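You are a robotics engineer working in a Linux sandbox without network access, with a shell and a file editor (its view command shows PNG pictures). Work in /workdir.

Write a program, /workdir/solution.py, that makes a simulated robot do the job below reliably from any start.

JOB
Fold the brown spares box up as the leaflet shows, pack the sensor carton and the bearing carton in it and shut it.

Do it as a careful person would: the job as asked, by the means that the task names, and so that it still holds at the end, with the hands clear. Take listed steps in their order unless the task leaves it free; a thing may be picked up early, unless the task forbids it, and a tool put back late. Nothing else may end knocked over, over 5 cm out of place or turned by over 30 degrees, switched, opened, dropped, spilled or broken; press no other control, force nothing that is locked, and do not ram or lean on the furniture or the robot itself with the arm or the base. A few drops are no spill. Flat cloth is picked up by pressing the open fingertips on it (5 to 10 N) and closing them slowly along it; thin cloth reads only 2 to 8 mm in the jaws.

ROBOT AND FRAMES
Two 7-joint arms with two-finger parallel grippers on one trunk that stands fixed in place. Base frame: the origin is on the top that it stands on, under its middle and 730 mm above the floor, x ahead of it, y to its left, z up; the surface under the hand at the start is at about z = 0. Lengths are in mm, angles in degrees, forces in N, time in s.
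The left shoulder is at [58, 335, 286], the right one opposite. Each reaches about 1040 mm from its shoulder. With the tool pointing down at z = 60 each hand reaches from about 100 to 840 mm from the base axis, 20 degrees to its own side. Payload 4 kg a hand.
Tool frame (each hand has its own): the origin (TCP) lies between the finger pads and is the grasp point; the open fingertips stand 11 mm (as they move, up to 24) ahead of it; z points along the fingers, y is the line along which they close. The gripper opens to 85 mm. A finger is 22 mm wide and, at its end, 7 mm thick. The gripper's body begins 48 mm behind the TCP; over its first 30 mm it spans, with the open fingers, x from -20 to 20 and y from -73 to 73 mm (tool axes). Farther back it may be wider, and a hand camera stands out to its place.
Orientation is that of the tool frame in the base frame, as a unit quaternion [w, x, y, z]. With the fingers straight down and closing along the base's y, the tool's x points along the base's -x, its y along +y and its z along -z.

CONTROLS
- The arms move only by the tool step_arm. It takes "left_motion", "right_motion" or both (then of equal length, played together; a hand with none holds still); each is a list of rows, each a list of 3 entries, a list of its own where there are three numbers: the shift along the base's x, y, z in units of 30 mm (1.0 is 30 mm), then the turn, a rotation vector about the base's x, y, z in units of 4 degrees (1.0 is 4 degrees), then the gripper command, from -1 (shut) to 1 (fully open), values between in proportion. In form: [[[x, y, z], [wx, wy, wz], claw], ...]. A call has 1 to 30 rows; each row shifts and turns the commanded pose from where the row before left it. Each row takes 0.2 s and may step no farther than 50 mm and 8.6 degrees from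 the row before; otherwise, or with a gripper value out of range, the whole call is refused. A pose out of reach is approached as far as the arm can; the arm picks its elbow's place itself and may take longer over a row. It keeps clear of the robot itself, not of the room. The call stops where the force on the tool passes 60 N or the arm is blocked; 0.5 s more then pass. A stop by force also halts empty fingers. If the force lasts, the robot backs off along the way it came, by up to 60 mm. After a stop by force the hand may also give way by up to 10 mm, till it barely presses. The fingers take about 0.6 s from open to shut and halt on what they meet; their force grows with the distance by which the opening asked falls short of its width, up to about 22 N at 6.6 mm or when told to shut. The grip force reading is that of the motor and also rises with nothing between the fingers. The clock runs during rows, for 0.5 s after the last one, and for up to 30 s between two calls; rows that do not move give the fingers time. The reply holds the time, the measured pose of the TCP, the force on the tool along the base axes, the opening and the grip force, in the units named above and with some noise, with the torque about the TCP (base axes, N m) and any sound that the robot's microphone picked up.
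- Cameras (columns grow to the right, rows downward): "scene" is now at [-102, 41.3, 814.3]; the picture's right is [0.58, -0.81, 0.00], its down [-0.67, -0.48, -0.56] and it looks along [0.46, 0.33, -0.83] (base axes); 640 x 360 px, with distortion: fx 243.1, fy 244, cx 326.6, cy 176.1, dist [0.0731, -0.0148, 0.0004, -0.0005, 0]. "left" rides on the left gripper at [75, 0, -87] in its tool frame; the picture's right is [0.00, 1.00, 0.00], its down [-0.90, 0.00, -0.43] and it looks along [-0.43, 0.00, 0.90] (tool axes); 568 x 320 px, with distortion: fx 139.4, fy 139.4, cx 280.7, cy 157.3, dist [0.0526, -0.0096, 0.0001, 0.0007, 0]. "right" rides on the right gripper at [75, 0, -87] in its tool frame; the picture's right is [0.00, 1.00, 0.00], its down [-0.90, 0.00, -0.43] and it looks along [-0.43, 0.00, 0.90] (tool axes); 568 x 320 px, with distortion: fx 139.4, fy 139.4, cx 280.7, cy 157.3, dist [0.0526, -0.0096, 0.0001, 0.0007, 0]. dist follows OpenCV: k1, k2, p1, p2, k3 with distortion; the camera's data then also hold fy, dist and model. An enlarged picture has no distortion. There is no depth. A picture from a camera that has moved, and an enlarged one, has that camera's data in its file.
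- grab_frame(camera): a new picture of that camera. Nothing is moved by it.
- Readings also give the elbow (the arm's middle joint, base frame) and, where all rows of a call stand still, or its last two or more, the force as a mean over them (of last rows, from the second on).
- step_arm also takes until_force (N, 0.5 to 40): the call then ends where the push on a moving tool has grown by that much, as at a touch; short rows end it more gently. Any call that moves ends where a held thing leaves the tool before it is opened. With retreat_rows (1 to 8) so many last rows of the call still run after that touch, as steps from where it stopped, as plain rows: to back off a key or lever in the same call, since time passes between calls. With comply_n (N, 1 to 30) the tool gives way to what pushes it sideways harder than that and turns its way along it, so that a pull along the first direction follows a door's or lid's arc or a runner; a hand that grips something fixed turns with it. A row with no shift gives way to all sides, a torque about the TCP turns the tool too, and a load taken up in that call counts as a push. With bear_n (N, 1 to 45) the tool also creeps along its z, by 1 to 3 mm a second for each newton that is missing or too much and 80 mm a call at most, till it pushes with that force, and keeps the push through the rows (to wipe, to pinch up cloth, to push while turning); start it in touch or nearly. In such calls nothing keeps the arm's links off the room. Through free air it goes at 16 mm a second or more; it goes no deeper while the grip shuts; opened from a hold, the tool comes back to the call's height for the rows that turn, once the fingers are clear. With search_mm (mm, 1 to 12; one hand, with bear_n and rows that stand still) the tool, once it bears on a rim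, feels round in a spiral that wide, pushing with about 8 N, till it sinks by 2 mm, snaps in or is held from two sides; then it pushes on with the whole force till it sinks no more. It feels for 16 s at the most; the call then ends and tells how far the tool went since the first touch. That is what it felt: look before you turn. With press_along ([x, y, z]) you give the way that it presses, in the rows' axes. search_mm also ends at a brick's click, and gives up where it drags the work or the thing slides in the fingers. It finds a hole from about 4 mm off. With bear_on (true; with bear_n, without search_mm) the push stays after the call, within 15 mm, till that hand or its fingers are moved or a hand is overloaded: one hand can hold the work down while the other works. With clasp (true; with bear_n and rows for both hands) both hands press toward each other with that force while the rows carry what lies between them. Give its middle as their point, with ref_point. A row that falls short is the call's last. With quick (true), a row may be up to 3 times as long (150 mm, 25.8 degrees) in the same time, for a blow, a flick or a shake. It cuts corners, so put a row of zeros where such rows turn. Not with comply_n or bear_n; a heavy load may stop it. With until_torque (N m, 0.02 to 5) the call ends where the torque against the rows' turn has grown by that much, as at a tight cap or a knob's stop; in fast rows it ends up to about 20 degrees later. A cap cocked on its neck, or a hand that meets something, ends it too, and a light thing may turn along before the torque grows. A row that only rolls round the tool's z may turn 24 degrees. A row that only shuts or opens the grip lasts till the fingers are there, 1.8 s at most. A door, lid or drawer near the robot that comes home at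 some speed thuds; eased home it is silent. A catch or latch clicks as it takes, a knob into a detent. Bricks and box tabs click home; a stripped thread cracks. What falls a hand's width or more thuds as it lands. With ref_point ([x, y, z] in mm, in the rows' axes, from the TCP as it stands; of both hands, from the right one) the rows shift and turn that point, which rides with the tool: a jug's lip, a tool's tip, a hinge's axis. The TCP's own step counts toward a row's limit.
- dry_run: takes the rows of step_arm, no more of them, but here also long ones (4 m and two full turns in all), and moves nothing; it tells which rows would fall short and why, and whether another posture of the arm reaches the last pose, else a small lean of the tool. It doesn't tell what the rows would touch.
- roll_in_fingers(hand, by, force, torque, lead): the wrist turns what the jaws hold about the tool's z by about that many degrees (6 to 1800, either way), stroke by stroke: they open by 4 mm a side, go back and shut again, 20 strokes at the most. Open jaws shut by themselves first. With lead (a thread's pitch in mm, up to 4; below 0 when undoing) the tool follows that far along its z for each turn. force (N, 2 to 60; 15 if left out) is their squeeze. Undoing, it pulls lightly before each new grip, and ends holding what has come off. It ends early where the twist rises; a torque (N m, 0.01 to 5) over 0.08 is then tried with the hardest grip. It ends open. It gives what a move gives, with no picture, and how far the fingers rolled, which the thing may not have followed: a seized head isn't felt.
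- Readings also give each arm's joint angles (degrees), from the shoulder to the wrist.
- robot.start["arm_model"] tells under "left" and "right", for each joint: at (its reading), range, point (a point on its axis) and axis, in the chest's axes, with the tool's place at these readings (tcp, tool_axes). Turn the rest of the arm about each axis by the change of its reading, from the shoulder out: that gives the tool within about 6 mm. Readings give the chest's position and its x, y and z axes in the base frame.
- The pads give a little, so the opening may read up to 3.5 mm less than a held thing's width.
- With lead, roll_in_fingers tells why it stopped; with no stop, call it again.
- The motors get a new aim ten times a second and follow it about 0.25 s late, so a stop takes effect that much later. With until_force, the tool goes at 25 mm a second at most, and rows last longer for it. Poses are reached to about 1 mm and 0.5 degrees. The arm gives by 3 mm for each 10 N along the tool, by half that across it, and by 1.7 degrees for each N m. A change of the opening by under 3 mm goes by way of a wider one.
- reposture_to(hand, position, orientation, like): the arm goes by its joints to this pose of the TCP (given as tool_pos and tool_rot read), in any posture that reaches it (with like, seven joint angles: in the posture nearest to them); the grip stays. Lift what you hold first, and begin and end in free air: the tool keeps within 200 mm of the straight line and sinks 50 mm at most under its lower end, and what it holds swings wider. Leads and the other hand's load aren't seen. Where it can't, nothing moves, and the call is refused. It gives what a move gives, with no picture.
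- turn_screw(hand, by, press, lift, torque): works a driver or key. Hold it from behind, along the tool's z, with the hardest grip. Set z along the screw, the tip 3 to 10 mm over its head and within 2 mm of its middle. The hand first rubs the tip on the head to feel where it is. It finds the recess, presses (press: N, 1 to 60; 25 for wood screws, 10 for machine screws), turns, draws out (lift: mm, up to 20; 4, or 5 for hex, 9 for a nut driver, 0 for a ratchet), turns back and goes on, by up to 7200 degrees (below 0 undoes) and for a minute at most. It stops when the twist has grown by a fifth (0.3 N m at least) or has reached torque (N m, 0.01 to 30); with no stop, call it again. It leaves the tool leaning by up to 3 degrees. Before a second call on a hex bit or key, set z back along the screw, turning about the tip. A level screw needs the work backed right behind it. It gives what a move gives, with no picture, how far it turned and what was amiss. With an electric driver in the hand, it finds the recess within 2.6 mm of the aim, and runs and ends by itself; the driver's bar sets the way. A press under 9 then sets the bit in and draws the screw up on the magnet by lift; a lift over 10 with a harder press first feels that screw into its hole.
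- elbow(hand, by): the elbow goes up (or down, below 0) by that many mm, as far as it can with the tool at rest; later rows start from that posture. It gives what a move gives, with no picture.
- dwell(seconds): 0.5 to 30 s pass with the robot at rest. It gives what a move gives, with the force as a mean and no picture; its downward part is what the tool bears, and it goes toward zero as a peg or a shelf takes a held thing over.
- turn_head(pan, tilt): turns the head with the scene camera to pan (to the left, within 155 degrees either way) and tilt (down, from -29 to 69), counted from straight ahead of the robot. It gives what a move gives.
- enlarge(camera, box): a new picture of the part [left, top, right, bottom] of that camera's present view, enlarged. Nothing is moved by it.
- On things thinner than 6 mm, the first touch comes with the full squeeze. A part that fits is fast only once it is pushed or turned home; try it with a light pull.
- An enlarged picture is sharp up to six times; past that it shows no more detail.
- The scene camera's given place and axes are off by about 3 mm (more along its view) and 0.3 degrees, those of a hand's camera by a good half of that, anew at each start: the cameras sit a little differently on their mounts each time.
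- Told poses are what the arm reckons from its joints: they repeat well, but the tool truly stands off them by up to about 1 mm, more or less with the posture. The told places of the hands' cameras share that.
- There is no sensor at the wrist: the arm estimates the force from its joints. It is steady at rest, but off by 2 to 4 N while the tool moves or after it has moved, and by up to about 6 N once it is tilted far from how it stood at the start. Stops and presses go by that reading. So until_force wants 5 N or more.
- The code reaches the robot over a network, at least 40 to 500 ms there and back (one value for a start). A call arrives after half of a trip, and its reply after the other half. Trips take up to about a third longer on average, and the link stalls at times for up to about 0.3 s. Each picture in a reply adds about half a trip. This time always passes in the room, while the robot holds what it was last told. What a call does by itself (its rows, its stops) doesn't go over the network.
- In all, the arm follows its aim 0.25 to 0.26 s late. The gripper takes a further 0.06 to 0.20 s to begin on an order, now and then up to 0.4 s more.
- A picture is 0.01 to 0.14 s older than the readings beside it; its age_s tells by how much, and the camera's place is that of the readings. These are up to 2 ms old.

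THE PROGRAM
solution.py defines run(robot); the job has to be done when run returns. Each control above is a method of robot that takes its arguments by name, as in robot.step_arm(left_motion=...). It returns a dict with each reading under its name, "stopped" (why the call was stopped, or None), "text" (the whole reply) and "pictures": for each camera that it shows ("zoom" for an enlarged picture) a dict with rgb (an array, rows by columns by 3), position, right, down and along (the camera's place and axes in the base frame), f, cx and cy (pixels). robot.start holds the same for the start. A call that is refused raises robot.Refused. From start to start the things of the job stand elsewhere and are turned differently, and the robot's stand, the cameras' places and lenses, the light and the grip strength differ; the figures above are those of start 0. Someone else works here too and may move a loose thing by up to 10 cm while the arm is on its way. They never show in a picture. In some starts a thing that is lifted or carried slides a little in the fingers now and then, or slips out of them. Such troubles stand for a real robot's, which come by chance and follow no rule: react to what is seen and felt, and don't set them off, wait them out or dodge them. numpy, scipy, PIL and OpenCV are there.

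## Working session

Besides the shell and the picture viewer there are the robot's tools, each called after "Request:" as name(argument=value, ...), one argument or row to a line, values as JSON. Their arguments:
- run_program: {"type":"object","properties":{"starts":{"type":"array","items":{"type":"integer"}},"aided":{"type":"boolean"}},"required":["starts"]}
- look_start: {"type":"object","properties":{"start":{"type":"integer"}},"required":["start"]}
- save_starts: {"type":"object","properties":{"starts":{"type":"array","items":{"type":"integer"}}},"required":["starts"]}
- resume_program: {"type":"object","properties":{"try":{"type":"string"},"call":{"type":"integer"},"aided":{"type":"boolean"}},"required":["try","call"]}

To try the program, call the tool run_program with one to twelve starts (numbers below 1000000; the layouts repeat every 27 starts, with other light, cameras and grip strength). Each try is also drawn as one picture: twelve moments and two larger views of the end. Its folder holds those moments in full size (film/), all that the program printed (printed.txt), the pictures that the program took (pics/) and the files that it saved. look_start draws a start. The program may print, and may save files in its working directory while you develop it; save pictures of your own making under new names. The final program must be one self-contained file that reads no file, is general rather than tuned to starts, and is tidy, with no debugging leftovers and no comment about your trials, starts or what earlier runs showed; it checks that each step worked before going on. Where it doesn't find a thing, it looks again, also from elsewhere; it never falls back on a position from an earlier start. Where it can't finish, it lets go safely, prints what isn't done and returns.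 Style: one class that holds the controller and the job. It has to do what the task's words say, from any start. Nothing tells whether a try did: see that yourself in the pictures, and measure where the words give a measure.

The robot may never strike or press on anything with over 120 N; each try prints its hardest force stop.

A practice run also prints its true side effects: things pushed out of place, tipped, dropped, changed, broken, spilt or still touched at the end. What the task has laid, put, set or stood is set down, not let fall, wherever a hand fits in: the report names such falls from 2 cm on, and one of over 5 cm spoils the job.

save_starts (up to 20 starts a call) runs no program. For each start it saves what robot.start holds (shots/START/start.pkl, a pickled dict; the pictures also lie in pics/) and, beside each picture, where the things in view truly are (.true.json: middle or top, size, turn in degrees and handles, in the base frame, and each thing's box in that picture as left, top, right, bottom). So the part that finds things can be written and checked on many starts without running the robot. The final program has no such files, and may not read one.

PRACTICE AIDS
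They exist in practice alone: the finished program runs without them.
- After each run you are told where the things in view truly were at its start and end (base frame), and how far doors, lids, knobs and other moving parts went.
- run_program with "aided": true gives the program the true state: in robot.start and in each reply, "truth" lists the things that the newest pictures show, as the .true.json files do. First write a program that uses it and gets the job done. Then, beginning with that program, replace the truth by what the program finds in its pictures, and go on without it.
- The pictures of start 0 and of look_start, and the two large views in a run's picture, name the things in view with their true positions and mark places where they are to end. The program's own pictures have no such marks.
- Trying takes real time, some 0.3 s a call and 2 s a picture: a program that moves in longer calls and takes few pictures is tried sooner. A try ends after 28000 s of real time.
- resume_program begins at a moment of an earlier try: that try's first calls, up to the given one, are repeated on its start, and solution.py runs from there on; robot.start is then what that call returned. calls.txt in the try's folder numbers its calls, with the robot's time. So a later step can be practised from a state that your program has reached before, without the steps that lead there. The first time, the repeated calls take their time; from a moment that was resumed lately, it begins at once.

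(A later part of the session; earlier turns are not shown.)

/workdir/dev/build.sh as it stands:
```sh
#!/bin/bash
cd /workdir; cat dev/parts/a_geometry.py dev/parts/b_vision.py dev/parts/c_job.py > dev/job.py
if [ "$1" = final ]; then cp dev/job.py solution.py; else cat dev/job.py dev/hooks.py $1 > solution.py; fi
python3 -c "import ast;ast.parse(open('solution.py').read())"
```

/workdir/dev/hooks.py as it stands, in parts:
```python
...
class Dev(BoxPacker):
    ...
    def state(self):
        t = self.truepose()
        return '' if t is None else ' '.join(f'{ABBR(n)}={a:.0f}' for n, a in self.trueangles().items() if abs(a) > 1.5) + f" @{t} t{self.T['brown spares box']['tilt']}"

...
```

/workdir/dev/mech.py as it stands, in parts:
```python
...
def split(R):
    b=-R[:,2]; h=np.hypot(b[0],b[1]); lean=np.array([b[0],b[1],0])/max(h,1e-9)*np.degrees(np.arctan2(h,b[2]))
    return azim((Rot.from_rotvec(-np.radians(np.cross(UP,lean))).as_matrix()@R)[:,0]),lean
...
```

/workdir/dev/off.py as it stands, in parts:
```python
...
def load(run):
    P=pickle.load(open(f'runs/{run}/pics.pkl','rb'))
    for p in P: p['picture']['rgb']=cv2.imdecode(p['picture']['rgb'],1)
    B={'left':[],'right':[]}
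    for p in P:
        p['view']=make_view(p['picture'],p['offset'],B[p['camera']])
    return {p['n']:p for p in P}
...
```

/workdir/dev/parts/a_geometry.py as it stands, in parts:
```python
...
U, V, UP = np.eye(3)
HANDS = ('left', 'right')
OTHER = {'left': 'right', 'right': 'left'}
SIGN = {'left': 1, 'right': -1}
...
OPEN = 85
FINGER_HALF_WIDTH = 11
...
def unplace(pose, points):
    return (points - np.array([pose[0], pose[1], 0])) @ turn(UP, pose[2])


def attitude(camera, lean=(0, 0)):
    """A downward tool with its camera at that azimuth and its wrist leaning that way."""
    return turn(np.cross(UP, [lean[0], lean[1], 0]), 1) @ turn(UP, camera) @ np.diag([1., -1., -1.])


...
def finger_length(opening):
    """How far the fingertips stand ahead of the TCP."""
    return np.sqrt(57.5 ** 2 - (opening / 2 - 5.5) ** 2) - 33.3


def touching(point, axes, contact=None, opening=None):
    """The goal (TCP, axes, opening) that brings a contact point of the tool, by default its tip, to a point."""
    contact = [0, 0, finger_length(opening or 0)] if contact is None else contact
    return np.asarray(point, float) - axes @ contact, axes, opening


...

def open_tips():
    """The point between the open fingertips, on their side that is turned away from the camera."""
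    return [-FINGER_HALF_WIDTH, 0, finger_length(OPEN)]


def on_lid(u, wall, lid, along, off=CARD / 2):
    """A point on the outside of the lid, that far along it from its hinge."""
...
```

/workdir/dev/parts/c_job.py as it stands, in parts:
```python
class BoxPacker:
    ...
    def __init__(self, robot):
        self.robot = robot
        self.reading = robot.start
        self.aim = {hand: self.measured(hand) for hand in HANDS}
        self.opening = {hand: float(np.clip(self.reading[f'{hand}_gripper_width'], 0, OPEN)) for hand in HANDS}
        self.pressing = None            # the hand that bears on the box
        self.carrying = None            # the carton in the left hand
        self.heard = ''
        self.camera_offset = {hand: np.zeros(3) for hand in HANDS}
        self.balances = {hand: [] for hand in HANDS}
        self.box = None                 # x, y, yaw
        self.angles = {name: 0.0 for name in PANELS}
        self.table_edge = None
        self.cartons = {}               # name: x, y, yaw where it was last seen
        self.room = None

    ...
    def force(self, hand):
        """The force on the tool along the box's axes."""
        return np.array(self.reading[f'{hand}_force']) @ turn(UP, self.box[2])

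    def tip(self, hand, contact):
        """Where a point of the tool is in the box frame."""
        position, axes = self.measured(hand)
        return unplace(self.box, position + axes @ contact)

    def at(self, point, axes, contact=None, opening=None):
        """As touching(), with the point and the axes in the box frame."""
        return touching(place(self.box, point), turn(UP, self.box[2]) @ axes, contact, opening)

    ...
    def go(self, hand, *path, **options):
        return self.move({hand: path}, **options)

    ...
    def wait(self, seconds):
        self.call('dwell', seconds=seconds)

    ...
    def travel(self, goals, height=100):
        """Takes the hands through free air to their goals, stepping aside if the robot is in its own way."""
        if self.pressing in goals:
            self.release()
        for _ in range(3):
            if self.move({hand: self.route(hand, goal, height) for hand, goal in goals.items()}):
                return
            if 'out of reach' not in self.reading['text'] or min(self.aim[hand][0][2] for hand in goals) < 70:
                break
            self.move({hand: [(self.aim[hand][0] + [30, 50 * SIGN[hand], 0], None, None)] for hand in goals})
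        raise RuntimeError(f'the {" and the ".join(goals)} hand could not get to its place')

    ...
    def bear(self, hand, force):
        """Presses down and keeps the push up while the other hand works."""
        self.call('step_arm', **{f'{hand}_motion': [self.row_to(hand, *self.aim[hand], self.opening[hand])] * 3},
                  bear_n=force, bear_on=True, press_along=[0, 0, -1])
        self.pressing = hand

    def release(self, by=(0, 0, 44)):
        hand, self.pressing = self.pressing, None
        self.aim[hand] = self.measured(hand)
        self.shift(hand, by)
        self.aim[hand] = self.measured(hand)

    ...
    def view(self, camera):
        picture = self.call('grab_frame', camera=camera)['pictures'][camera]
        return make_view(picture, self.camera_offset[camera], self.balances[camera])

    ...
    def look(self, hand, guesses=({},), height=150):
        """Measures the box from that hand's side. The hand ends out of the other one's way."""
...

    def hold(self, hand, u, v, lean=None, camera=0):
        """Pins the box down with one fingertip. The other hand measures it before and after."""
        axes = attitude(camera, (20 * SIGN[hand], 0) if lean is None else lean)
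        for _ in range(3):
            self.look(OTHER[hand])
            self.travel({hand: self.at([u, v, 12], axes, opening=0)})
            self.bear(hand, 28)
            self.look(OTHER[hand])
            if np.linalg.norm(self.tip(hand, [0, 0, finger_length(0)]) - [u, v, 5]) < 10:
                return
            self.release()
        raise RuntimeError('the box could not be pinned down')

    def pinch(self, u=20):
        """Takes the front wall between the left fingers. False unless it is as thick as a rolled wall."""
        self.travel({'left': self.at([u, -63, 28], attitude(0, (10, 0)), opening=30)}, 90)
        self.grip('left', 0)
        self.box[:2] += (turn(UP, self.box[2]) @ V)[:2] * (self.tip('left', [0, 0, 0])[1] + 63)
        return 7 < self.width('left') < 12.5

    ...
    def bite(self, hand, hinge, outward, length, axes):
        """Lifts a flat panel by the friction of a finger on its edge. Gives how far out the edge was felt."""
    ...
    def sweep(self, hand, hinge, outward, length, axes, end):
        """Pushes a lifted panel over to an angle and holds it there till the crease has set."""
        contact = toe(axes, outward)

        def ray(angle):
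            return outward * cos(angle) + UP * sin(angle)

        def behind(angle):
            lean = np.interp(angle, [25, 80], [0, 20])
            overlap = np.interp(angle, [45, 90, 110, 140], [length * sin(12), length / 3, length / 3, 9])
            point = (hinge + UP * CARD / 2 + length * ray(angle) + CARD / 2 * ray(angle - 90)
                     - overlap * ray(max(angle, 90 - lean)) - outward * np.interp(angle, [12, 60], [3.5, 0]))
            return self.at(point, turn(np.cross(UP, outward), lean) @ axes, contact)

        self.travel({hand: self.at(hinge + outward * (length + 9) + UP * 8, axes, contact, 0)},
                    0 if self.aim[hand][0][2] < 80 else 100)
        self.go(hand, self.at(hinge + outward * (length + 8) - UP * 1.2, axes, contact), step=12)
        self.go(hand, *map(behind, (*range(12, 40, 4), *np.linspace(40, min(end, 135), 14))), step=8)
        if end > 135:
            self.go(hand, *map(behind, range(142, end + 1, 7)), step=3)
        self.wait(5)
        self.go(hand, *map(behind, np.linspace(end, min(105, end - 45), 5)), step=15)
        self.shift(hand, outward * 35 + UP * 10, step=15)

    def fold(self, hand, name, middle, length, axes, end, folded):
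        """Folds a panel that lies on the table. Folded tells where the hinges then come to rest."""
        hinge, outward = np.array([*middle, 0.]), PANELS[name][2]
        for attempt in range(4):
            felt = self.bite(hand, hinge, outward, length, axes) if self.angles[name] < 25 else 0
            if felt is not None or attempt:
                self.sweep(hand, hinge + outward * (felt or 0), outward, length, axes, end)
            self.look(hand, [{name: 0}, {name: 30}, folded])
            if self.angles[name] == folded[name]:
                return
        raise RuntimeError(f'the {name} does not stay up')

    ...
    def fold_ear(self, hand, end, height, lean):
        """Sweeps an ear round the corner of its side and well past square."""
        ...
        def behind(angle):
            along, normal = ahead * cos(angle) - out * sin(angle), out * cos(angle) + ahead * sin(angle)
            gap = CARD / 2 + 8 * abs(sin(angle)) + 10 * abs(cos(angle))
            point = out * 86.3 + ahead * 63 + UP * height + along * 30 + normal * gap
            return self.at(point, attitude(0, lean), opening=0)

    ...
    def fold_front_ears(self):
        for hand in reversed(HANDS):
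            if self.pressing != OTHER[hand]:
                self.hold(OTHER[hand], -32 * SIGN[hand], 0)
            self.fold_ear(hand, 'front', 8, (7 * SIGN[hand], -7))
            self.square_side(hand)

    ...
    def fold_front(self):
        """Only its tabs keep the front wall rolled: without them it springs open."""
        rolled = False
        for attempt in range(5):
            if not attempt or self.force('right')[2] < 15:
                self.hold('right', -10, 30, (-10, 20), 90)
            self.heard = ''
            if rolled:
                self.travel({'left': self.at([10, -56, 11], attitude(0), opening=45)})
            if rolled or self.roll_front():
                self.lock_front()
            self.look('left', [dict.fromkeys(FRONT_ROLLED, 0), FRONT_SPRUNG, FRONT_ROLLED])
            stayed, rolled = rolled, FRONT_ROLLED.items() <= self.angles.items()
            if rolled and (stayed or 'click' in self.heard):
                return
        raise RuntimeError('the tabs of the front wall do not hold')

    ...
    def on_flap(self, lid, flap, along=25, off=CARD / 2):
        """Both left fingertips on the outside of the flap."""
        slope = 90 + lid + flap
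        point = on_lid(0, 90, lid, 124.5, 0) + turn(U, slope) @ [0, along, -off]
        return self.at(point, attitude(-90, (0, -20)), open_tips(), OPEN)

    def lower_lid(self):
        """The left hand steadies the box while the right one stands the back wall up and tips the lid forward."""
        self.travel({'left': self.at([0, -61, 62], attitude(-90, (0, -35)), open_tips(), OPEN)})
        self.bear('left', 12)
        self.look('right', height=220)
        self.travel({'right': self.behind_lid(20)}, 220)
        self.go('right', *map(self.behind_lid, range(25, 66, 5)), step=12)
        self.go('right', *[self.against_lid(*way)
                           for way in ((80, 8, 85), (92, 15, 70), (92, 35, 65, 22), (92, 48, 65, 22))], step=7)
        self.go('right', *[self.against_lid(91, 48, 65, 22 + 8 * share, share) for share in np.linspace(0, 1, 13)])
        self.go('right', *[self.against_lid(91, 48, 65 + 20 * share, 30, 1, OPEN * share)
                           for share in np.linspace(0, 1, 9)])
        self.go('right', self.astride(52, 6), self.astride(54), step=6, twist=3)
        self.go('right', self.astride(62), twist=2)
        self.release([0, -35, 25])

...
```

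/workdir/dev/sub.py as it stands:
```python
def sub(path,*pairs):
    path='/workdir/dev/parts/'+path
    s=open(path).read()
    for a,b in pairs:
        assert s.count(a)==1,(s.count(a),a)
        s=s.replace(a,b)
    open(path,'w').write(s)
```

View /workdir/pics/g.png

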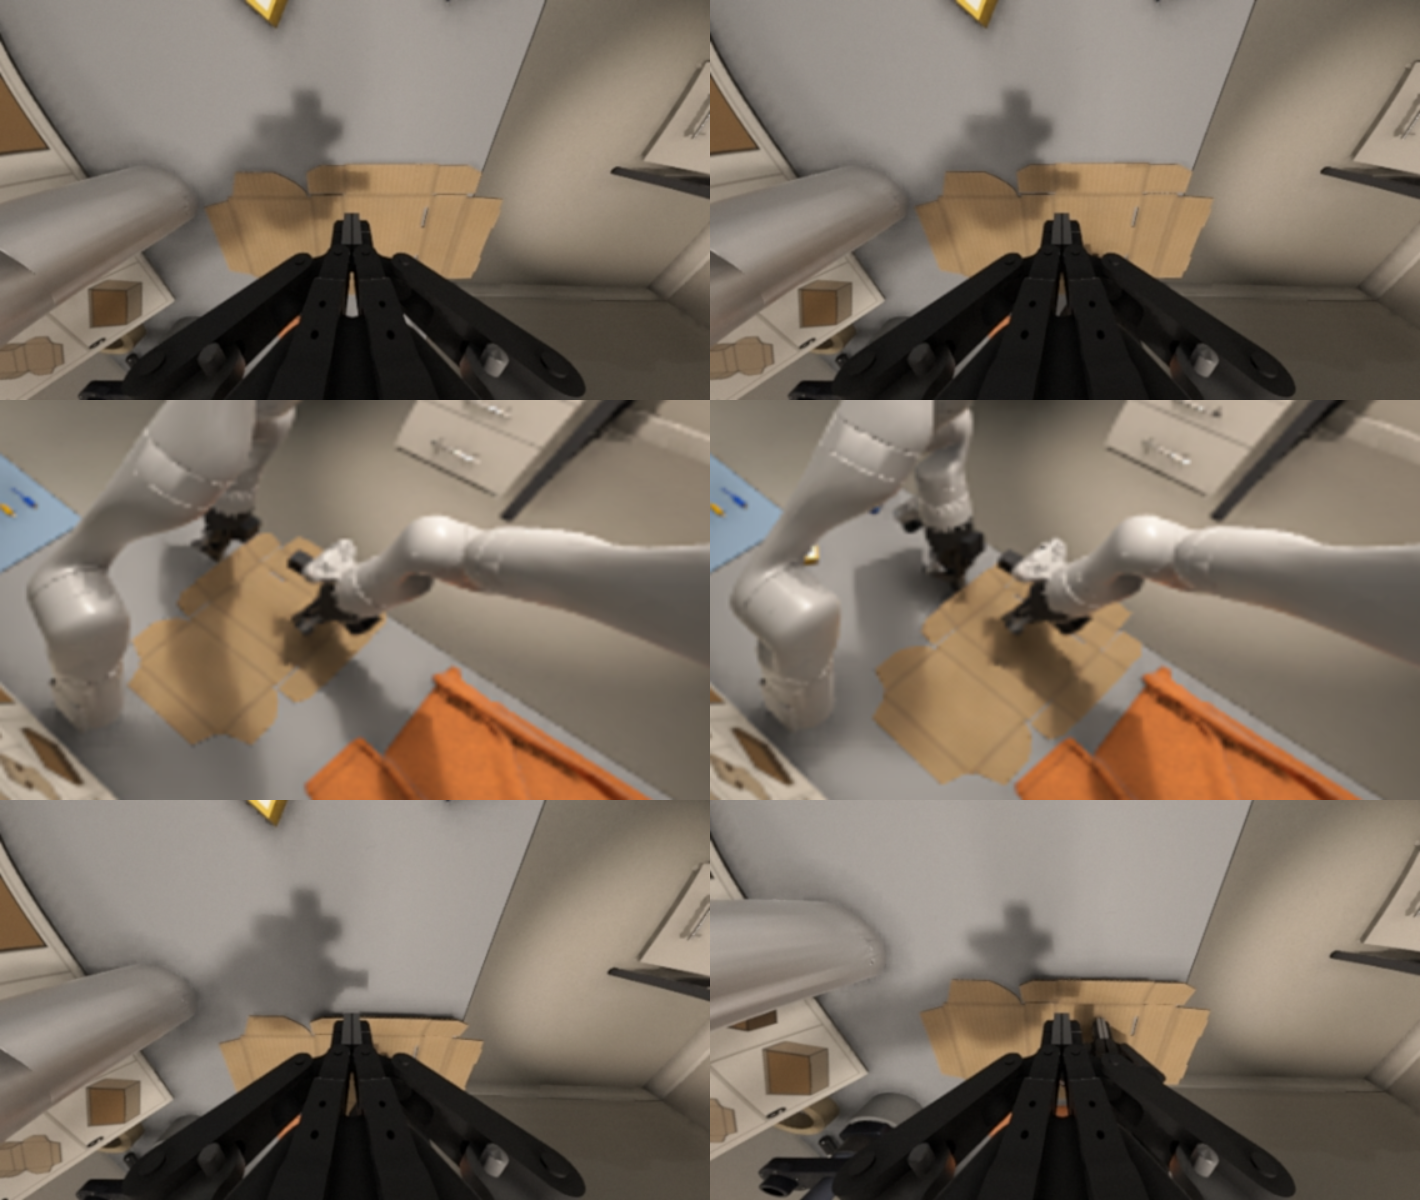

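```bash
cd /workdir && cat > dev/x.py <<'EOF'


def RESUME(s):
    r = s.reading
    print('start', r['right_tool_pos'], r['right_force'], r['left_force'], r['text'][-300:])
    s.opening = {'left': 0, 'right': 0}; s.pressing = 'right'; s.table_edge = 510
    s.box = np.array([385., 250, 90]); s.look('left'); print(s.box, s.state(), s.tip('right', [0, 0, finger_length(0)]))
    call = s.call
    def logged(control, **kw):
        r = call(control, **kw)
        print(control[:4], 'R', r['right_tool_pos'], r['right_force'], 'L', r['left_tool_pos'], r['left_force'], r['stopped'] or '')
        return r
    s.call = logged
    hinge = np.array([86.3, 0, 0])
    felt = s.bite('left', hinge, U, 48, attitude(0)); print('felt', felt)
    s.sweep('left', hinge + U * (felt or 0), U, 48, attitude(0), 170)
    s.call = call; s.look('left', [{'left side': 0}, {'left side': 30}, {'left side': 94, 'left front ear': -43, 'left back ear': -43}])
EOF
dev/build.sh dev/x.py
```

```text
(no output)
```

Request:
resume_program(
  try="060_start116",
  call=68,
  aided=true,
)

```text
start 116: the program ran to its end; ended at 132 s after 16 calls; force stops 0; side effects: spares is still touched; picture: runs/061_start116/film.png
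truly, at the start (base frame, mm): brown spares box middle [385.0, 344.0, 2.0], turned -173.0 degrees; sensor carton middle [445.0, 574.0, 10.0], turned 24.0 degrees; brown spares box inside top [385.0, 342.0, 3.0], turned -173.0 degrees; bearing carton middle [247.0, 550.0, 10.0], turned 144.0 degrees; brown spares box left front ear middle [483.0, 449.0, 2.0], turned to -0.0 degrees (shut 90.0, open 0.0); brown spares box inner wall middle [367.0, 486.0, 2.0], turned to 0.0 degrees (shut 90.0, open 0.0); brown spares box wall top middle [371.0, 460.0, 2.0], turned to -0.0 degrees (shut 90.0, open 0.0); brown spares box front wall middle [374.0, 433.0, 2.0], turned to -0.0 degrees (shut 90.0, open 0.0); brown spares box left side middle [494.0, 357.0, 2.0], turned to -0.0 degrees (shut 90.0, open 0.0); brown spares box lid flap middle [416.0, 90.0, 2.0], turned to 0.0 degrees (shut 90.0, open 0.0); brown spares box right lid wing middle [308.0, 155.0, 2.0], turned to 0.0 degrees (shut 90.0, open 0.0); brown spares box lid middle [406.0, 170.0, 2.0], turned to -0.0 degrees (shut 90.0, open 0.0); brown spares box left lid wing middle [505.0, 179.0, 2.0], turned to 0.0 degrees (shut 90.0, open 0.0); brown spares box right front ear middle [264.0, 422.0, 2.0], turned to -0.0 degrees (shut 90.0, open 0.0); brown spares box back wall middle [396.0, 254.0, 2.0], turned to -0.0 degrees (shut 90.0, open 0.0); brown spares box left back ear middle [505.0, 268.0, 2.0], turned to 0.0 degrees (shut 90.0, open 0.0)
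truly, at the end (base frame, mm): brown spares box middle [390.0, 252.0, 2.0], turned 91.0 degrees; sensor carton middle [445.0, 574.0, 10.0], turned 24.0 degrees; brown spares box inside top [388.0, 252.0, 3.0], turned 91.0 degrees; bearing carton middle [247.0, 550.0, 10.0], turned 144.0 degrees; brown spares box left side middle [391.0, 142.0, 2.0], turned to 0.1 degrees (shut 90.0, open 0.0); brown spares box front wall middle [480.0, 253.0, 2.0], turned to 0.0 degrees (shut 90.0, open 0.0); brown spares box back wall middle [300.0, 251.0, 2.0], turned to 0.1 degrees (shut 90.0, open 0.0); brown spares box left front ear middle [483.0, 143.0, 2.0], turned to 0.1 degrees (shut 90.0, open 0.0); brown spares box left back ear middle [301.0, 141.0, 2.0], turned to 0.3 degrees (shut 90.0, open 0.0); brown spares box wall top middle [507.0, 253.0, 2.0], turned to 0.6 degrees (shut 90.0, open 0.0); brown spares box right side middle [389.0, 337.0, 25.0], turned to 93.1 degrees (shut 90.0, open 0.0); brown spares box right back ear middle [306.0, 354.0, 26.0], turned to -41.0 degrees (shut 90.0, open 0.0); brown spares box inner wall middle [534.0, 254.0, 2.0], turned to -0.0 degrees (shut 90.0, open 0.0); brown spares box right front ear middle [474.0, 357.0, 26.0], turned to -41.0 degrees (shut 90.0, open 0.0); brown spares box lid middle [215.0, 251.0, 2.0], turned to -0.1 degrees (shut 90.0, open 0.0); brown spares box right lid wing middle [211.0, 350.0, 2.0], turned to 0.5 degrees (shut 90.0, open 0.0)
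truly, parts that move: brown spares box left front ear turns from 90 (shut) to 0 (open) degrees: -0 at the start, -0 to 0.1 on the way, 0.1 at the end; brown spares box inner wall turns from 90 (shut) to 0 (open) degrees: 0 at the start, 0 to 0 on the way, -0 at the end; brown spares box wall top turns from 90 (shut) to 0 (open) degrees: -0 at the start, -0 to 0.6 on the way, 0.6 at the end; brown spares box front wall turns from 90 (shut) to 0 (open) degrees: -0 at the start, -0 to -0 on the way, 0 at the end; brown spares box left side turns from 90 (shut) to 0 (open) degrees: -0 at the start, -0 to 0.1 on the way, 0.1 at the end; brown spares box lid flap turns from 90 (shut) to 0 (open) degrees: 0 at the start, 0 to 0 on the way, -0 at the end; brown spares box right lid wing turns from 90 (shut) to 0 (open) degrees: 0 at the start, 0 to 0.5 on the way, 0.5 at the end; brown spares box lid turns from 90 (shut) to 0 (open) degrees: -0 at the start, -0.1 to 0.1 on the way, -0.1 at the end
start [393.2, 209.6, 28.3] [-3.7, -5.8, 22.2] [2.0, 0.3, -0.8] t_joint angles: [52.8, 51.6, 0.9, 85.1, -26.7, 29.6, 59.9]
right_elbow: [263.1, -70.9, 547.1]
right joints allow a turn about the tool's z of: [260.0, -180.0]
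chest position: [-0.1, 0.0, 285.9]
chest axes: [[1.0, 0.0, 0.0003], [0.0, 1.0, 0.0001], [-0.0003, -0.0001, 1.0]]
head pan, tilt: [47.7, 52.8]
[391.9 249.6  90.6]  @[389.2 251.6  90.6] t0 [-31.7  -1.1   5.8]
step R [393.3, 209.7, 28.3] [-4.7, -7.5, 26.7] L [390.0, 404.0, 32.4] [0.1, 0.4, 0.4] 
step R [393.4, 209.8, 28.3] [-4.2, -7.2, 26.6] L [390.5, 396.0, 24.1] [-0.1, 16.8, 2.2] 
step R [393.4, 209.8, 28.3] [-4.2, -7.2, 26.6] L [390.4, 388.2, 51.0] [1.1, 10.5, -0.4] 
dwel R [393.5, 209.8, 28.3] [-4.0, -7.0, 26.6] L [390.5, 388.1, 51.2] [1.2, 10.6, -0.4] 
step R [393.5, 209.8, 28.3] [-4.1, -7.2, 26.5] L [390.0, 402.2, 50.1] [0.9, -1.1, -0.3] 
felt 2.958410402308644
step R [393.5, 209.9, 28.3] [-4.1, -7.0, 26.2] L [389.8, 406.8, 32.3] [1.0, 1.6, -0.7] 
step R [393.5, 209.9, 28.3] [-4.1, -6.9, 26.2] L [390.1, 406.2, 23.9] [-0.3, 0.8, 3.8] 
step R [393.6, 210.1, 28.3] [-4.1, -6.4, 26.2] L [391.0, 331.9, 49.3] [2.1, 4.5, 0.8] 
step R [393.7, 210.1, 28.3] [-3.7, -6.5, 26.6] L [391.4, 322.2, 36.4] [-1.5, 7.3, 16.6] 
dwel R [393.7, 210.1, 28.4] [-3.5, -6.2, 25.9] L [391.4, 321.3, 34.6] [-0.6, 6.9, 15.4] 
step R [393.7, 210.2, 28.3] [-3.7, -6.6, 27.4] L [390.2, 350.7, 51.8] [1.4, -1.0, -0.8] 
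step R [393.7, 210.3, 28.3] [-3.7, -6.7, 27.3] L [390.3, 385.1, 60.8] [1.0, 0.3, -1.1] 
END 132.2 LS=93 LFE=-41 LBE=-41 @[390.  252.4  90.6] t0
```

```bash
cd /workdir && cat > dev/x.py <<'EOF'


def RESUME(s):
    r = s.reading
    print([l for l in r['text'].split('\n') if not l.startswith(('chest', 'head')) and 'joint' not in l and 'elbow' not in l])
    s.box = np.array([391., 250, 90])
    s.view('left'); s.view('right'); print(s.state())
EOF
dev/build.sh dev/x.py; for r in 113 117; do grep -n -m1 -B9 -A12 dwell runs/060_start$r/calls.txt | awk '{printf "%s %s;", $2,substr($4,1,4)}'; echo; done
```

```text
65.0 step;65.2 grab;67.4 step;68.7 step;69.5 step;69.7 grab;71.4 step;73.7 step;78.3 step;80.0 dwel;81.0 step;81.9 step;82.7 step;87.8 step;90.5 step;96.1 dwel;97.8 step;99.0 step;100.8 step;100.9 grab;102.6 step;104.8 step;
59.9 step;60.2 grab;62.7 step;64.1 step;65.1 step;65.4 grab;67.3 step;69.8 step;74.6 step;76.4 dwel;77.6 step;78.6 step;79.8 step;85.0 step;87.8 step;93.6 dwel;95.6 step;97.0 step;98.9 step;99.2 grab;101.0 step;103.2 step;
```

Request:
resume_program(
  try="060_start116",
  call=77,
  aided=true,
)

```text
start 116: the program ran to its end; ended at 114 s after 2 calls; force stops 1, the hardest at 60 N; side effects: spares is still touched; picture: runs/062_start116/film.png
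truly, at the start (base frame, mm): brown spares box middle [385.0, 344.0, 2.0], turned -173.0 degrees; sensor carton middle [445.0, 574.0, 10.0], turned 24.0 degrees; brown spares box inside top [385.0, 342.0, 3.0], turned -173.0 degrees; bearing carton middle [247.0, 550.0, 10.0], turned 144.0 degrees; brown spares box left front ear middle [483.0, 449.0, 2.0], turned to -0.0 degrees (shut 90.0, open 0.0); brown spares box inner wall middle [367.0, 486.0, 2.0], turned to 0.0 degrees (shut 90.0, open 0.0); brown spares box wall top middle [371.0, 460.0, 2.0], turned to -0.0 degrees (shut 90.0, open 0.0); brown spares box front wall middle [374.0, 433.0, 2.0], turned to -0.0 degrees (shut 90.0, open 0.0); brown spares box left side middle [494.0, 357.0, 2.0], turned to -0.0 degrees (shut 90.0, open 0.0); brown spares box lid flap middle [416.0, 90.0, 2.0], turned to 0.0 degrees (shut 90.0, open 0.0); brown spares box right lid wing middle [308.0, 155.0, 2.0], turned to 0.0 degrees (shut 90.0, open 0.0); brown spares box lid middle [406.0, 170.0, 2.0], turned to -0.0 degrees (shut 90.0, open 0.0); brown spares box left lid wing middle [505.0, 179.0, 2.0], turned to 0.0 degrees (shut 90.0, open 0.0); brown spares box right front ear middle [264.0, 422.0, 2.0], turned to -0.0 degrees (shut 90.0, open 0.0); brown spares box back wall middle [396.0, 254.0, 2.0], turned to -0.0 degrees (shut 90.0, open 0.0); brown spares box left back ear middle [505.0, 268.0, 2.0], turned to 0.0 degrees (shut 90.0, open 0.0)
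truly, at the end (base frame, mm): brown spares box middle [390.0, 252.0, 2.0], turned 91.0 degrees; brown spares box inside top [388.0, 252.0, 3.0], turned 91.0 degrees; bearing carton middle [247.0, 550.0, 10.0], turned 144.0 degrees; brown spares box right side middle [388.0, 362.0, 6.0], turned to 10.4 degrees (shut 90.0, open 0.0); brown spares box left side middle [391.0, 142.0, 2.0], turned to 0.1 degrees (shut 90.0, open 0.0); brown spares box front wall middle [480.0, 253.0, 2.0], turned to 0.0 degrees (shut 90.0, open 0.0); brown spares box right back ear middle [299.0, 360.0, 6.0], turned to 0.6 degrees (shut 90.0, open 0.0); brown spares box right front ear middle [481.0, 363.0, 6.0], turned to 0.1 degrees (shut 90.0, open 0.0); brown spares box back wall middle [299.0, 251.0, 2.0], turned to 0.0 degrees (shut 90.0, open 0.0); brown spares box left front ear middle [483.0, 143.0, 2.0], turned to 0.1 degrees (shut 90.0, open 0.0); brown spares box left back ear middle [301.0, 141.0, 2.0], turned to 0.3 degrees (shut 90.0, open 0.0); brown spares box wall top middle [507.0, 253.0, 2.0], turned to 0.6 degrees (shut 90.0, open 0.0); brown spares box inner wall middle [533.0, 253.0, 2.0], turned to -0.0 degrees (shut 90.0, open 0.0); brown spares box lid middle [214.0, 250.0, 2.0], turned to -0.0 degrees (shut 90.0, open 0.0); brown spares box right lid wing middle [210.0, 350.0, 2.0], turned to 0.5 degrees (shut 90.0, open 0.0); brown spares box left lid wing middle [213.0, 151.0, 2.0], turned to 0.1 degrees (shut 90.0, open 0.0)
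truly, parts that move: brown spares box left front ear turns from 90 (shut) to 0 (open) degrees: -0 at the start, -0 to 0.1 on the way, 0.1 at the end; brown spares box inner wall turns from 90 (shut) to 0 (open) degrees: 0 at the start, 0 to 0 on the way, -0 at the end; brown spares box wall top turns from 90 (shut) to 0 (open) degrees: -0 at the start, -0 to 0.6 on the way, 0.6 at the end; brown spares box front wall turns from 90 (shut) to 0 (open) degrees: -0 at the start, -0 to -0 on the way, 0 at the end; brown spares box left side turns from 90 (shut) to 0 (open) degrees: -0 at the start, -0 to 0.1 on the way, 0.1 at the end; brown spares box lid flap turns from 90 (shut) to 0 (open) degrees: 0 at the start, 0 to 0 on the way, 0 at the end; brown spares box right lid wing turns from 90 (shut) to 0 (open) degrees: 0 at the start, 0 to 0.5 on the way, 0.5 at the end; brown spares box lid turns from 90 (shut) to 0 (open) degrees: -0 at the start, -0.1 to -0 on the way, -0 at the end
['time_s: 113.8', 'left_tool_pos: [388.3, 408.0, 23.8]', 'left_tool_rot: [-0.001, 0.703, 0.711, -0.001]', 'left_force: [-0.1, 1.9, 0.8]', 'left_ft_torque: [-0.41, -0.02, 0.2]', 'left_gripper_width: 0.0', 'left_grip_force: 28.6', 'right_tool_pos: [392.6, 210.0, 28.9]', 'right_tool_rot: [-0.123, 0.693, 0.699, 0.127]', 'right_force: [-1.0, -0.5, 4.4]', 'right_ft_torque: [-0.12, 0.06, 0.02]', 'right_gripper_width: 0.0', 'right_grip_force: 25.7', 'stops so far: 1, the hardest at 60 N', 'stopped in row 1 (left hand): the force on the tool passed its limit at 60 N (the readings are from after the stop); the commanded pose is now the measured one']
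LS=10 @[389.6 251.8  90.6] t0
END 113.8 LS=10 @[389.6 251.8  90.6] t0
```

```bash
cd /workdir && python3 - <<'EOF'
import pickle,glob,numpy as np,collections,re
C=collections.Counter(); pin=[]; hold=[]
for f in sorted(glob.glob('runs/05[2-7]*/arms.pkl')):
    R=pickle.load(open(f,'rb'))
    for i,r in enumerate(R):
        st=r['stack']
        t=[x for x in r['text'] if not x.startswith(('heard','right joints','left joints'))]
        if t: C[(tuple(s for s in st if s not in('run','go','move','call','shift','grip'))[-3:], re.sub(r'[\d.]+','#',t[0])[:110])]+=1
        if 'pinch' in st and 'travel' in st: pin.append((r['left_force'][2],r['left_tool_pos'][2]))
        if 'look' in st and ('fold' in st or 'fold_ear' in st or 'hold' in st or 'fold_front' in st): hold.append(max(r['left_force'][2],r['right_force'][2]))
for k,v in C.most_common(): print(v,k)
print(np.round(pin,1).tolist())
h=np.array(hold); print(np.histogram(h,[-5,5,10,15,18,20,22,25,30,40]))
EOF
grep -h -B0 -A1 ">>" runs/04[69]*/log.txt | grep -A1 -v heard | grep -E "^ *[0-9]+ +[0-9]+s (sweep|bite)" | wc -l; grep -h ">>" runs/04[69]*/log.txt | grep -v "\['heard" | sed 's/[0-9.]\+/#/g' | cut -c1-150 | sed 's/^[ #s]*//' | sort | uniq -c | sort -rn | head
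```

```text
14 (('pack', 'put'), 'stopped in row # (left hand): the force on the tool changed by as much as was asked; the commanded pose now li')
6 (('fold_front', 'roll_front'), 'stopped in row # (left hand): the held thing left the tool; the commanded pose is now the measured one')
5 (('look', 'perch', 'travel'), 'right hand out of reach, approached as far as the arm can: row # (row #: the arm would meet the other arm; sho')
3 (('fold_front', 'lock_front'), 'stopped in row # (left hand): the held thing left the tool; the commanded pose is now the measured one')
2 (('crease_lid', 'fold', 'sweep'), "right hand out of reach, approached as far as the arm can: row # (row #: the arm would meet the robot's body; ")
1 (('fold_front', 'lock_front'), 'stopped in row # (left hand): the force on the tool passed its limit at # N (the readings are from after the s')
1 (('pack', 'put'), 'stopped in row # (left hand): the held thing left the tool; the commanded pose is now the measured one')
1 (('look', 'perch', 'travel'), 'stopped in row # (left hand): the held thing left the tool; the commanded pose is now the measured one')
[[1.8, 50.7], [-0.5, 51.1], [-1.9, 50.3], [-0.6, 51.3], [0.5, 50.7], [1.5, 51.2], [1.8, 51.6], [-1.2, 51.5], [-0.2, 50.8], [1.8, 51.2], [0.5, 50.8], [0.4, 51.1], [0.1, 50.9], [0.7, 51.2]]
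(array([ 83,   0,   0,   0,   2,   0,   1, 191,   2]), array([-5,  5, 10, 15, 18, 20, 22, 25, 30, 40]))
1
     46 >> ['stopped in row # (left hand): the held thing left the tool; the commanded pose is now the measured one']
     41 >> ["stopped in row # (left hand): the force on the tool changed by as much as was asked; the commanded pose now lies on the row's line, as 
     16 >> ['right hand out of reach, approached as far as the arm can: row # (row #: the arm would meet the other arm; short by # mm and # degrees)
      2 >> ['the right wrist leant on something, up to # N']
      2 >> ["left hand out of reach, approached as far as the arm can: row # (row #: the arm would meet the robot's body; short by # mm and # degree
      1 >> ['stopped in row # (right hand): the held thing left the tool; the commanded pose is now the measured one']
      1 >> ["right hand out of reach, approached as far as the arm can: row # (row #: the arm would meet the robot's body; short by # mm and # degre
```

```bash
cd /workdir && python3 - <<'EOF'
import pickle,glob,numpy as np,collections,re
for f in sorted(glob.glob('runs/05[2-7]*/arms.pkl')):
    R=pickle.load(open(f,'rb'))
    for i,r in enumerate(R):
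        t=[x for x in r['text'] if 'out of reach' in x]
        if t and ('sweep' in r['stack'] or 'look' in r['stack']): print(f[5:16],r['n'],[s for s in r['stack'] if s not in('run','go','move','call')],t[0][60:],r['right_tool_pos'],r['right_elbow'], R[i-1]['right_tool_pos'])
EOF
```

```text
052_start61 267 ['crease_lid', 'fold', 'sweep', 'shift'] ow 3 (row 3: the arm would meet the robot's body; short by 12.0 mm and 0.0 degrees) [115.8, 230.4, 53.9] [51.1, -28.0, 579.1] [137.2, 230.8, 47.0]
052_start61 268 ['crease_lid', 'fold', 'look', 'perch', 'travel'] ow 3 (row 3: the arm would meet the other arm; short by 28.0 mm and 0.0 degrees) [115.5, 230.1, 121.7] [61.0, -61.9, 609.9] [115.8, 230.4, 53.9]
052_start70 239 ['crease_lid', 'fold', 'look', 'perch', 'travel'] ow 3 (row 3: the arm would meet the other arm; short by 10.0 mm and 0.0 degrees) [101.3, 223.1, 139.5] [69.1, -70.2, 617.0] [100.8, 222.9, 56.6]
052_start75 237 ['crease_lid', 'fold', 'sweep', 'shift'] ow 2 (row 2: the arm would meet the robot's body; short by 5.0 mm and 0.0 degrees) [118.7, 230.4, 51.6] [70.9, -25.0, 576.0] [137.6, 231.0, 46.1]
052_start75 238 ['crease_lid', 'fold', 'look', 'perch', 'travel'] ow 3 (row 3: the arm would meet the other arm; short by 25.0 mm and 0.0 degrees) [119.1, 230.5, 126.1] [76.8, -61.9, 608.9] [118.7, 230.4, 51.6]
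052_start77 260 ['crease_lid', 'fold', 'look', 'perch', 'travel'] ow 2 (row 2: the arm would meet the other arm; short by 5.0 mm and 0.0 degrees) [104.5, 228.0, 112.9] [67.9, -57.0, 606.1] [104.6, 228.2, 56.4]
052_start80 258 ['crease_lid', 'fold', 'look', 'perch', 'travel'] ow 2 (row 2: the arm would meet the other arm; short by 4.0 mm and 0.0 degrees) [100.8, 227.1, 115.2] [66.0, -58.0, 606.8] [100.7, 227.6, 57.6]
```

```bash
cd /workdir && cat > /tmp/e.py <<'EOF'
exec(open('dev/sub.py').read())
s=open('dev/parts/c_job.py').read()
old=s[s.index('    def hold(self'):s.index('    def pinch(self')]
sub('c_job.py',(old,'''    def hold(self, hand, u, v, lean=None, camera=0):
        """Pins the box down with one fingertip."""
        self.pin = hand, np.array([u, v, 5]), attitude(camera, (20 * SIGN[hand], 0) if lean is None else lean)
        self.keep_hold()

    def keep_hold(self):
        """Sets that fingertip anew unless it bears on its spot. The other hand measures the box before and after."""
        hand, spot, axes = self.pin
        for _ in range(4):
            if self.pressing == hand and self.bearing() and np.linalg.norm(self.tip(hand, SHUT_TIPS) - spot) < 10:
                return
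            self.look(OTHER[hand])
            self.travel({hand: self.at(spot + 7 * UP, axes, opening=0)})
            self.bear(hand, 28)
            self.look(OTHER[hand])
        raise RuntimeError('the box could not be pinned down')

'''),
("""        self.carrying = None            # the carton in the left hand
""","""        self.pin = None                 # hand, spot and tool axes of the hold on the box
        self.carrying = None            # the carton in the left hand
"""),
("""    def release(self, by""",'''    def bearing(self):
        """Whether that push still lasts. An overload of either hand ends it."""
        return self.force(self.pressing)[2] > 15

    def release(self, by'''),
("""- UP * 1.2, axes, contact), step=12)
        self.go(hand, *map(behind, (*range(12, 40, 4), *np.linspace(40, min(end, 135), 14))), step=8)
        if end > 135:
            self.go(hand, *map(behind, range(142, end + 1, 7)), step=3)
        self.wait(5)
        self.go(hand, *map(behind, np.linspace(end, min(105, end - 45), 5)), step=15)
""","""- UP * 1.2, axes, contact), step=3)
        if self.bearing():
            self.go(hand, *map(behind, (*range(12, 40, 4), *np.linspace(40, min(end, 135), 14))), step=8)
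        if self.bearing():
            self.go(hand, *map(behind, range(142, end + 1, 7)), step=3)
            self.wait(5)
            self.go(hand, *map(behind, np.linspace(end, min(105, end - 45), 5)), step=15)
"""),
("""        for attempt in range(4):
            felt = self.bite""","""        for attempt in range(5):
            self.keep_hold()
            felt = self.bite"""),
("""        for _ in range(3):
            self.travel({hand: behind(-65)}, 85)
""","""        for _ in range(3):
            self.keep_hold()
            self.travel({hand: behind(-65)}, 85)
"""),
("""            if self.pressing != OTHER[hand]:
                self.hold(OTHER[hand], -32 * SIGN[hand], 0)
""","""            self.hold(OTHER[hand], -32 * SIGN[hand], 0)
"""),
("""        for attempt in range(5):
            if not attempt or self.force('right')[2] < 15:
                self.hold('right', -10, 30, (-10, 20), 90)
""","""        for _ in range(5):
            self.hold('right', -10, 30, (-10, 20), 90)
"""),
("attitude(-90, (0, -35)), open_tips(), OPEN)","attitude(-90, (0, -35)), OPEN_TIPS, OPEN)"),
("attitude(-90, (0, -20)), open_tips(), OPEN)","attitude(-90, (0, -20)), OPEN_TIPS, OPEN)"))
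sub('a_geometry.py',('''def open_tips():
    """The point between the open fingertips, on their side that is turned away from the camera."""
    return [-FINGER_HALF_WIDTH, 0, finger_length(OPEN)]


''',''),
('''def touching(point''','''SHUT_TIPS = [0, 0, finger_length(0)]
OPEN_TIPS = [-FINGER_HALF_WIDTH, 0, finger_length(OPEN)]    # their edge that is away from the camera


def touching(point'''))
EOF
python3 /tmp/e.py && dev/build.sh final && awk 'length>120{print FNR": "$0}' solution.py; diff dev/solution_060.py solution.py | head -150
python3 - <<'EOF'
import pickle,glob,numpy as np,sys
sys.path.insert(0,'/workdir'); sys.dont_write_bytecode=True
from solution import *
# distance of the holder's tip from its spot at the looks after folds
for f in sorted(glob.glob('runs/052*/arms.pkl')):
    R=pickle.load(open(f,'rb')); out=[]
    for r in R:
        if r['box'] is None or 'look' not in r['stack'] or 'travel' in r['stack']: continue
        for h in HANDS:
            if r[h+'_force'][2]>18 and ('fold' in r['stack'] or 'fold_front' in r['stack'] or 'fold_ear' in r['stack']) and 'hold' not in r['stack']:
                w,x,y,z=r[h+'_tool_rot']; p=np.array(r[h+'_tool_pos'])+Rotation.from_quat([x,y,z,w]).as_matrix()@SHUT_TIPS
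                out.append(unplace(r['true'],p).round().astype(int).tolist())
    print(f[5:16],out)
EOF
```

```text
125a126,129
> SHUT_TIPS = [0, 0, finger_length(0)]
> OPEN_TIPS = [-FINGER_HALF_WIDTH, 0, finger_length(OPEN)]    # their edge that is away from the camera
> 
> 
153,157d156
< def open_tips():
<     """The point between the open fingertips, on their side that is turned away from the camera."""
<     return [-FINGER_HALF_WIDTH, 0, finger_length(OPEN)]
< 
< 
434a434
>         self.pin = None                 # hand, spot and tool axes of the hold on the box
594a595,598
>     def bearing(self):
>         """Whether that push still lasts. An overload of either hand ends it."""
>         return self.force(self.pressing)[2] > 15
> 
748,750c752,761
<         """Pins the box down with one fingertip. The other hand measures it before and after."""
<         axes = attitude(camera, (20 * SIGN[hand], 0) if lean is None else lean)
<         for _ in range(3):
---
>         """Pins the box down with one fingertip."""
>         self.pin = hand, np.array([u, v, 5]), attitude(camera, (20 * SIGN[hand], 0) if lean is None else lean)
>         self.keep_hold()
> 
>     def keep_hold(self):
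>         """Sets that fingertip anew unless it bears on its spot. The other hand measures the box before and after."""
>         hand, spot, axes = self.pin
>         for _ in range(4):
>             if self.pressing == hand and self.bearing() and np.linalg.norm(self.tip(hand, SHUT_TIPS) - spot) < 10:
>                 return
752c763
<             self.travel({hand: self.at([u, v, 12], axes, opening=0)})
---
>             self.travel({hand: self.at(spot + 7 * UP, axes, opening=0)})
755,757d765
<             if np.linalg.norm(self.tip(hand, [0, 0, finger_length(0)]) - [u, v, 5]) < 10:
<                 return
<             self.release()
827,829c835,838
<         self.go(hand, self.at(hinge + outward * (length + 8) - UP * 1.2, axes, contact), step=12)
<         self.go(hand, *map(behind, (*range(12, 40, 4), *np.linspace(40, min(end, 135), 14))), step=8)
<         if end > 135:
---
>         self.go(hand, self.at(hinge + outward * (length + 8) - UP * 1.2, axes, contact), step=3)
>         if self.bearing():
>             self.go(hand, *map(behind, (*range(12, 40, 4), *np.linspace(40, min(end, 135), 14))), step=8)
>         if self.bearing():
831,832c840,841
<         self.wait(5)
<         self.go(hand, *map(behind, np.linspace(end, min(105, end - 45), 5)), step=15)
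---
>             self.wait(5)
>             self.go(hand, *map(behind, np.linspace(end, min(105, end - 45), 5)), step=15)
838c847,848
<         for attempt in range(4):
---
>         for attempt in range(5):
>             self.keep_hold()
865a876
>             self.keep_hold()
889,890c900
<             if self.pressing != OTHER[hand]:
<                 self.hold(OTHER[hand], -32 * SIGN[hand], 0)
---
>             self.hold(OTHER[hand], -32 * SIGN[hand], 0)
932,934c942,943
<         for attempt in range(5):
<             if not attempt or self.force('right')[2] < 15:
<                 self.hold('right', -10, 30, (-10, 20), 90)
---
>         for _ in range(5):
>             self.hold('right', -10, 30, (-10, 20), 90)
1125c1134
<         return self.at(point, attitude(-90, (0, -20)), open_tips(), OPEN)
---
>         return self.at(point, attitude(-90, (0, -20)), OPEN_TIPS, OPEN)
1129c1138
<         self.travel({'left': self.at([0, -61, 62], attitude(-90, (0, -35)), open_tips(), OPEN)})
---
>         self.travel({'left': self.at([0, -61, 62], attitude(-90, (0, -35)), OPEN_TIPS, OPEN)})
052_start61 []
052_start63 []
052_start69 []
052_start70 []
052_start71 []
052_start75 []
052_start76 []
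052_start77 []
052_start78 []
052_start80 []
```

```bash
cd /workdir && cat > /tmp/e.py <<'EOF'
exec(open('dev/sub.py').read())
s=open('dev/parts/c_job.py').read()
old=s[s.index('    def hold(self'):s.index('    def pinch(self')]
sub('c_job.py',(old,'''    def hold(self, hand, u, v, lean=None, camera=0):
        """Pins the box down with one fingertip. The other hand measures it before and after."""
        self.pin = u, v, lean, camera
        axes = attitude(camera, (20 * SIGN[hand], 0) if lean is None else lean)
        for _ in range(3):
            self.look(OTHER[hand])
            self.travel({hand: self.at([u, v, 12], axes, opening=0)})
            self.bear(hand, 28)
            self.look(OTHER[hand])
            if self.pinned():
                return
            self.look(hand)
        raise RuntimeError('the box could not be pinned down')

    def pinned(self):
        return self.bearing() and np.linalg.norm(self.tip(self.pressing, SHUT_TIPS) - [*self.pin[:2], 5]) < 10

    def keep_hold(self):
        """Pins the box down anew if the push has ended or the box has slid under the fingertip."""
        hand = self.pressing
        if not self.pinned():
            self.look(hand)
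            self.hold(hand, *self.pin)

'''),
("# hand, spot and tool axes of the hold on the box","# where and how it does"),
("""            self.hold(OTHER[hand], -32 * SIGN[hand], 0)
            self.fold_ear(hand, 'front'""","""            if self.pressing != OTHER[hand]:
                self.hold(OTHER[hand], -32 * SIGN[hand], 0)
            self.fold_ear(hand, 'front'"""),
("""        rolled = False
        for _ in range(5):
            self.hold('right', -10, 30, (-10, 20), 90)
""","""        self.hold('right', -10, 30, (-10, 20), 90)
        rolled = False
        for _ in range(5):
            self.keep_hold()
"""))
EOF
python3 /tmp/e.py && dev/build.sh final
python3 - <<'EOF'
import pickle,glob,numpy as np,sys
sys.path.insert(0,'/workdir'); sys.dont_write_bytecode=True
from solution import *
for f in sorted(glob.glob('runs/052*/arms.pkl')):
    R=pickle.load(open(f,'rb')); out=[]
    for r in R:
        if r['box'] is None or 'look' not in r['stack']: continue
        for h in HANDS:
            if r[h+'_force'][2]>18 and ('fold' in r['stack'] or 'fold_front' in r['stack'] or 'fold_ear' in r['stack']) and 'hold' not in r['stack']:
                w,x,y,z=r[h+'_tool_rot']; p=np.array(r[h+'_tool_pos'])+Rotation.from_quat([x,y,z,w]).as_matrix()@SHUT_TIPS
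                out.append(tuple(unplace(r['true'],p).round().astype(int).tolist()))
    print(f[5:16],str(out).replace(' ',''))
EOF
cat > dev/x.py <<'EOF'


def RESUME(s):
    s.opening = {'left': 0, 'right': 0}; s.pressing = 'right'; s.table_edge = 510; s.pin = -32, 0, None, 0
    s.box = np.array([389.5, 252, 90.6])
    folded = {'left side': 94, 'left front ear': -43, 'left back ear': -43}
    s.look('left', [{'left side': 0}, {'left side': 30}, folded])
    s.fold('left', 'left side', (86.3, 0), 48, attitude(0), 170, folded)
    print(open('log.txt').read())
EOF
dev/build.sh dev/x.py
```

```text
Traceback (most recent call last):
  File "<stdin>", line 11, in <module>
KeyError: 'true'
```

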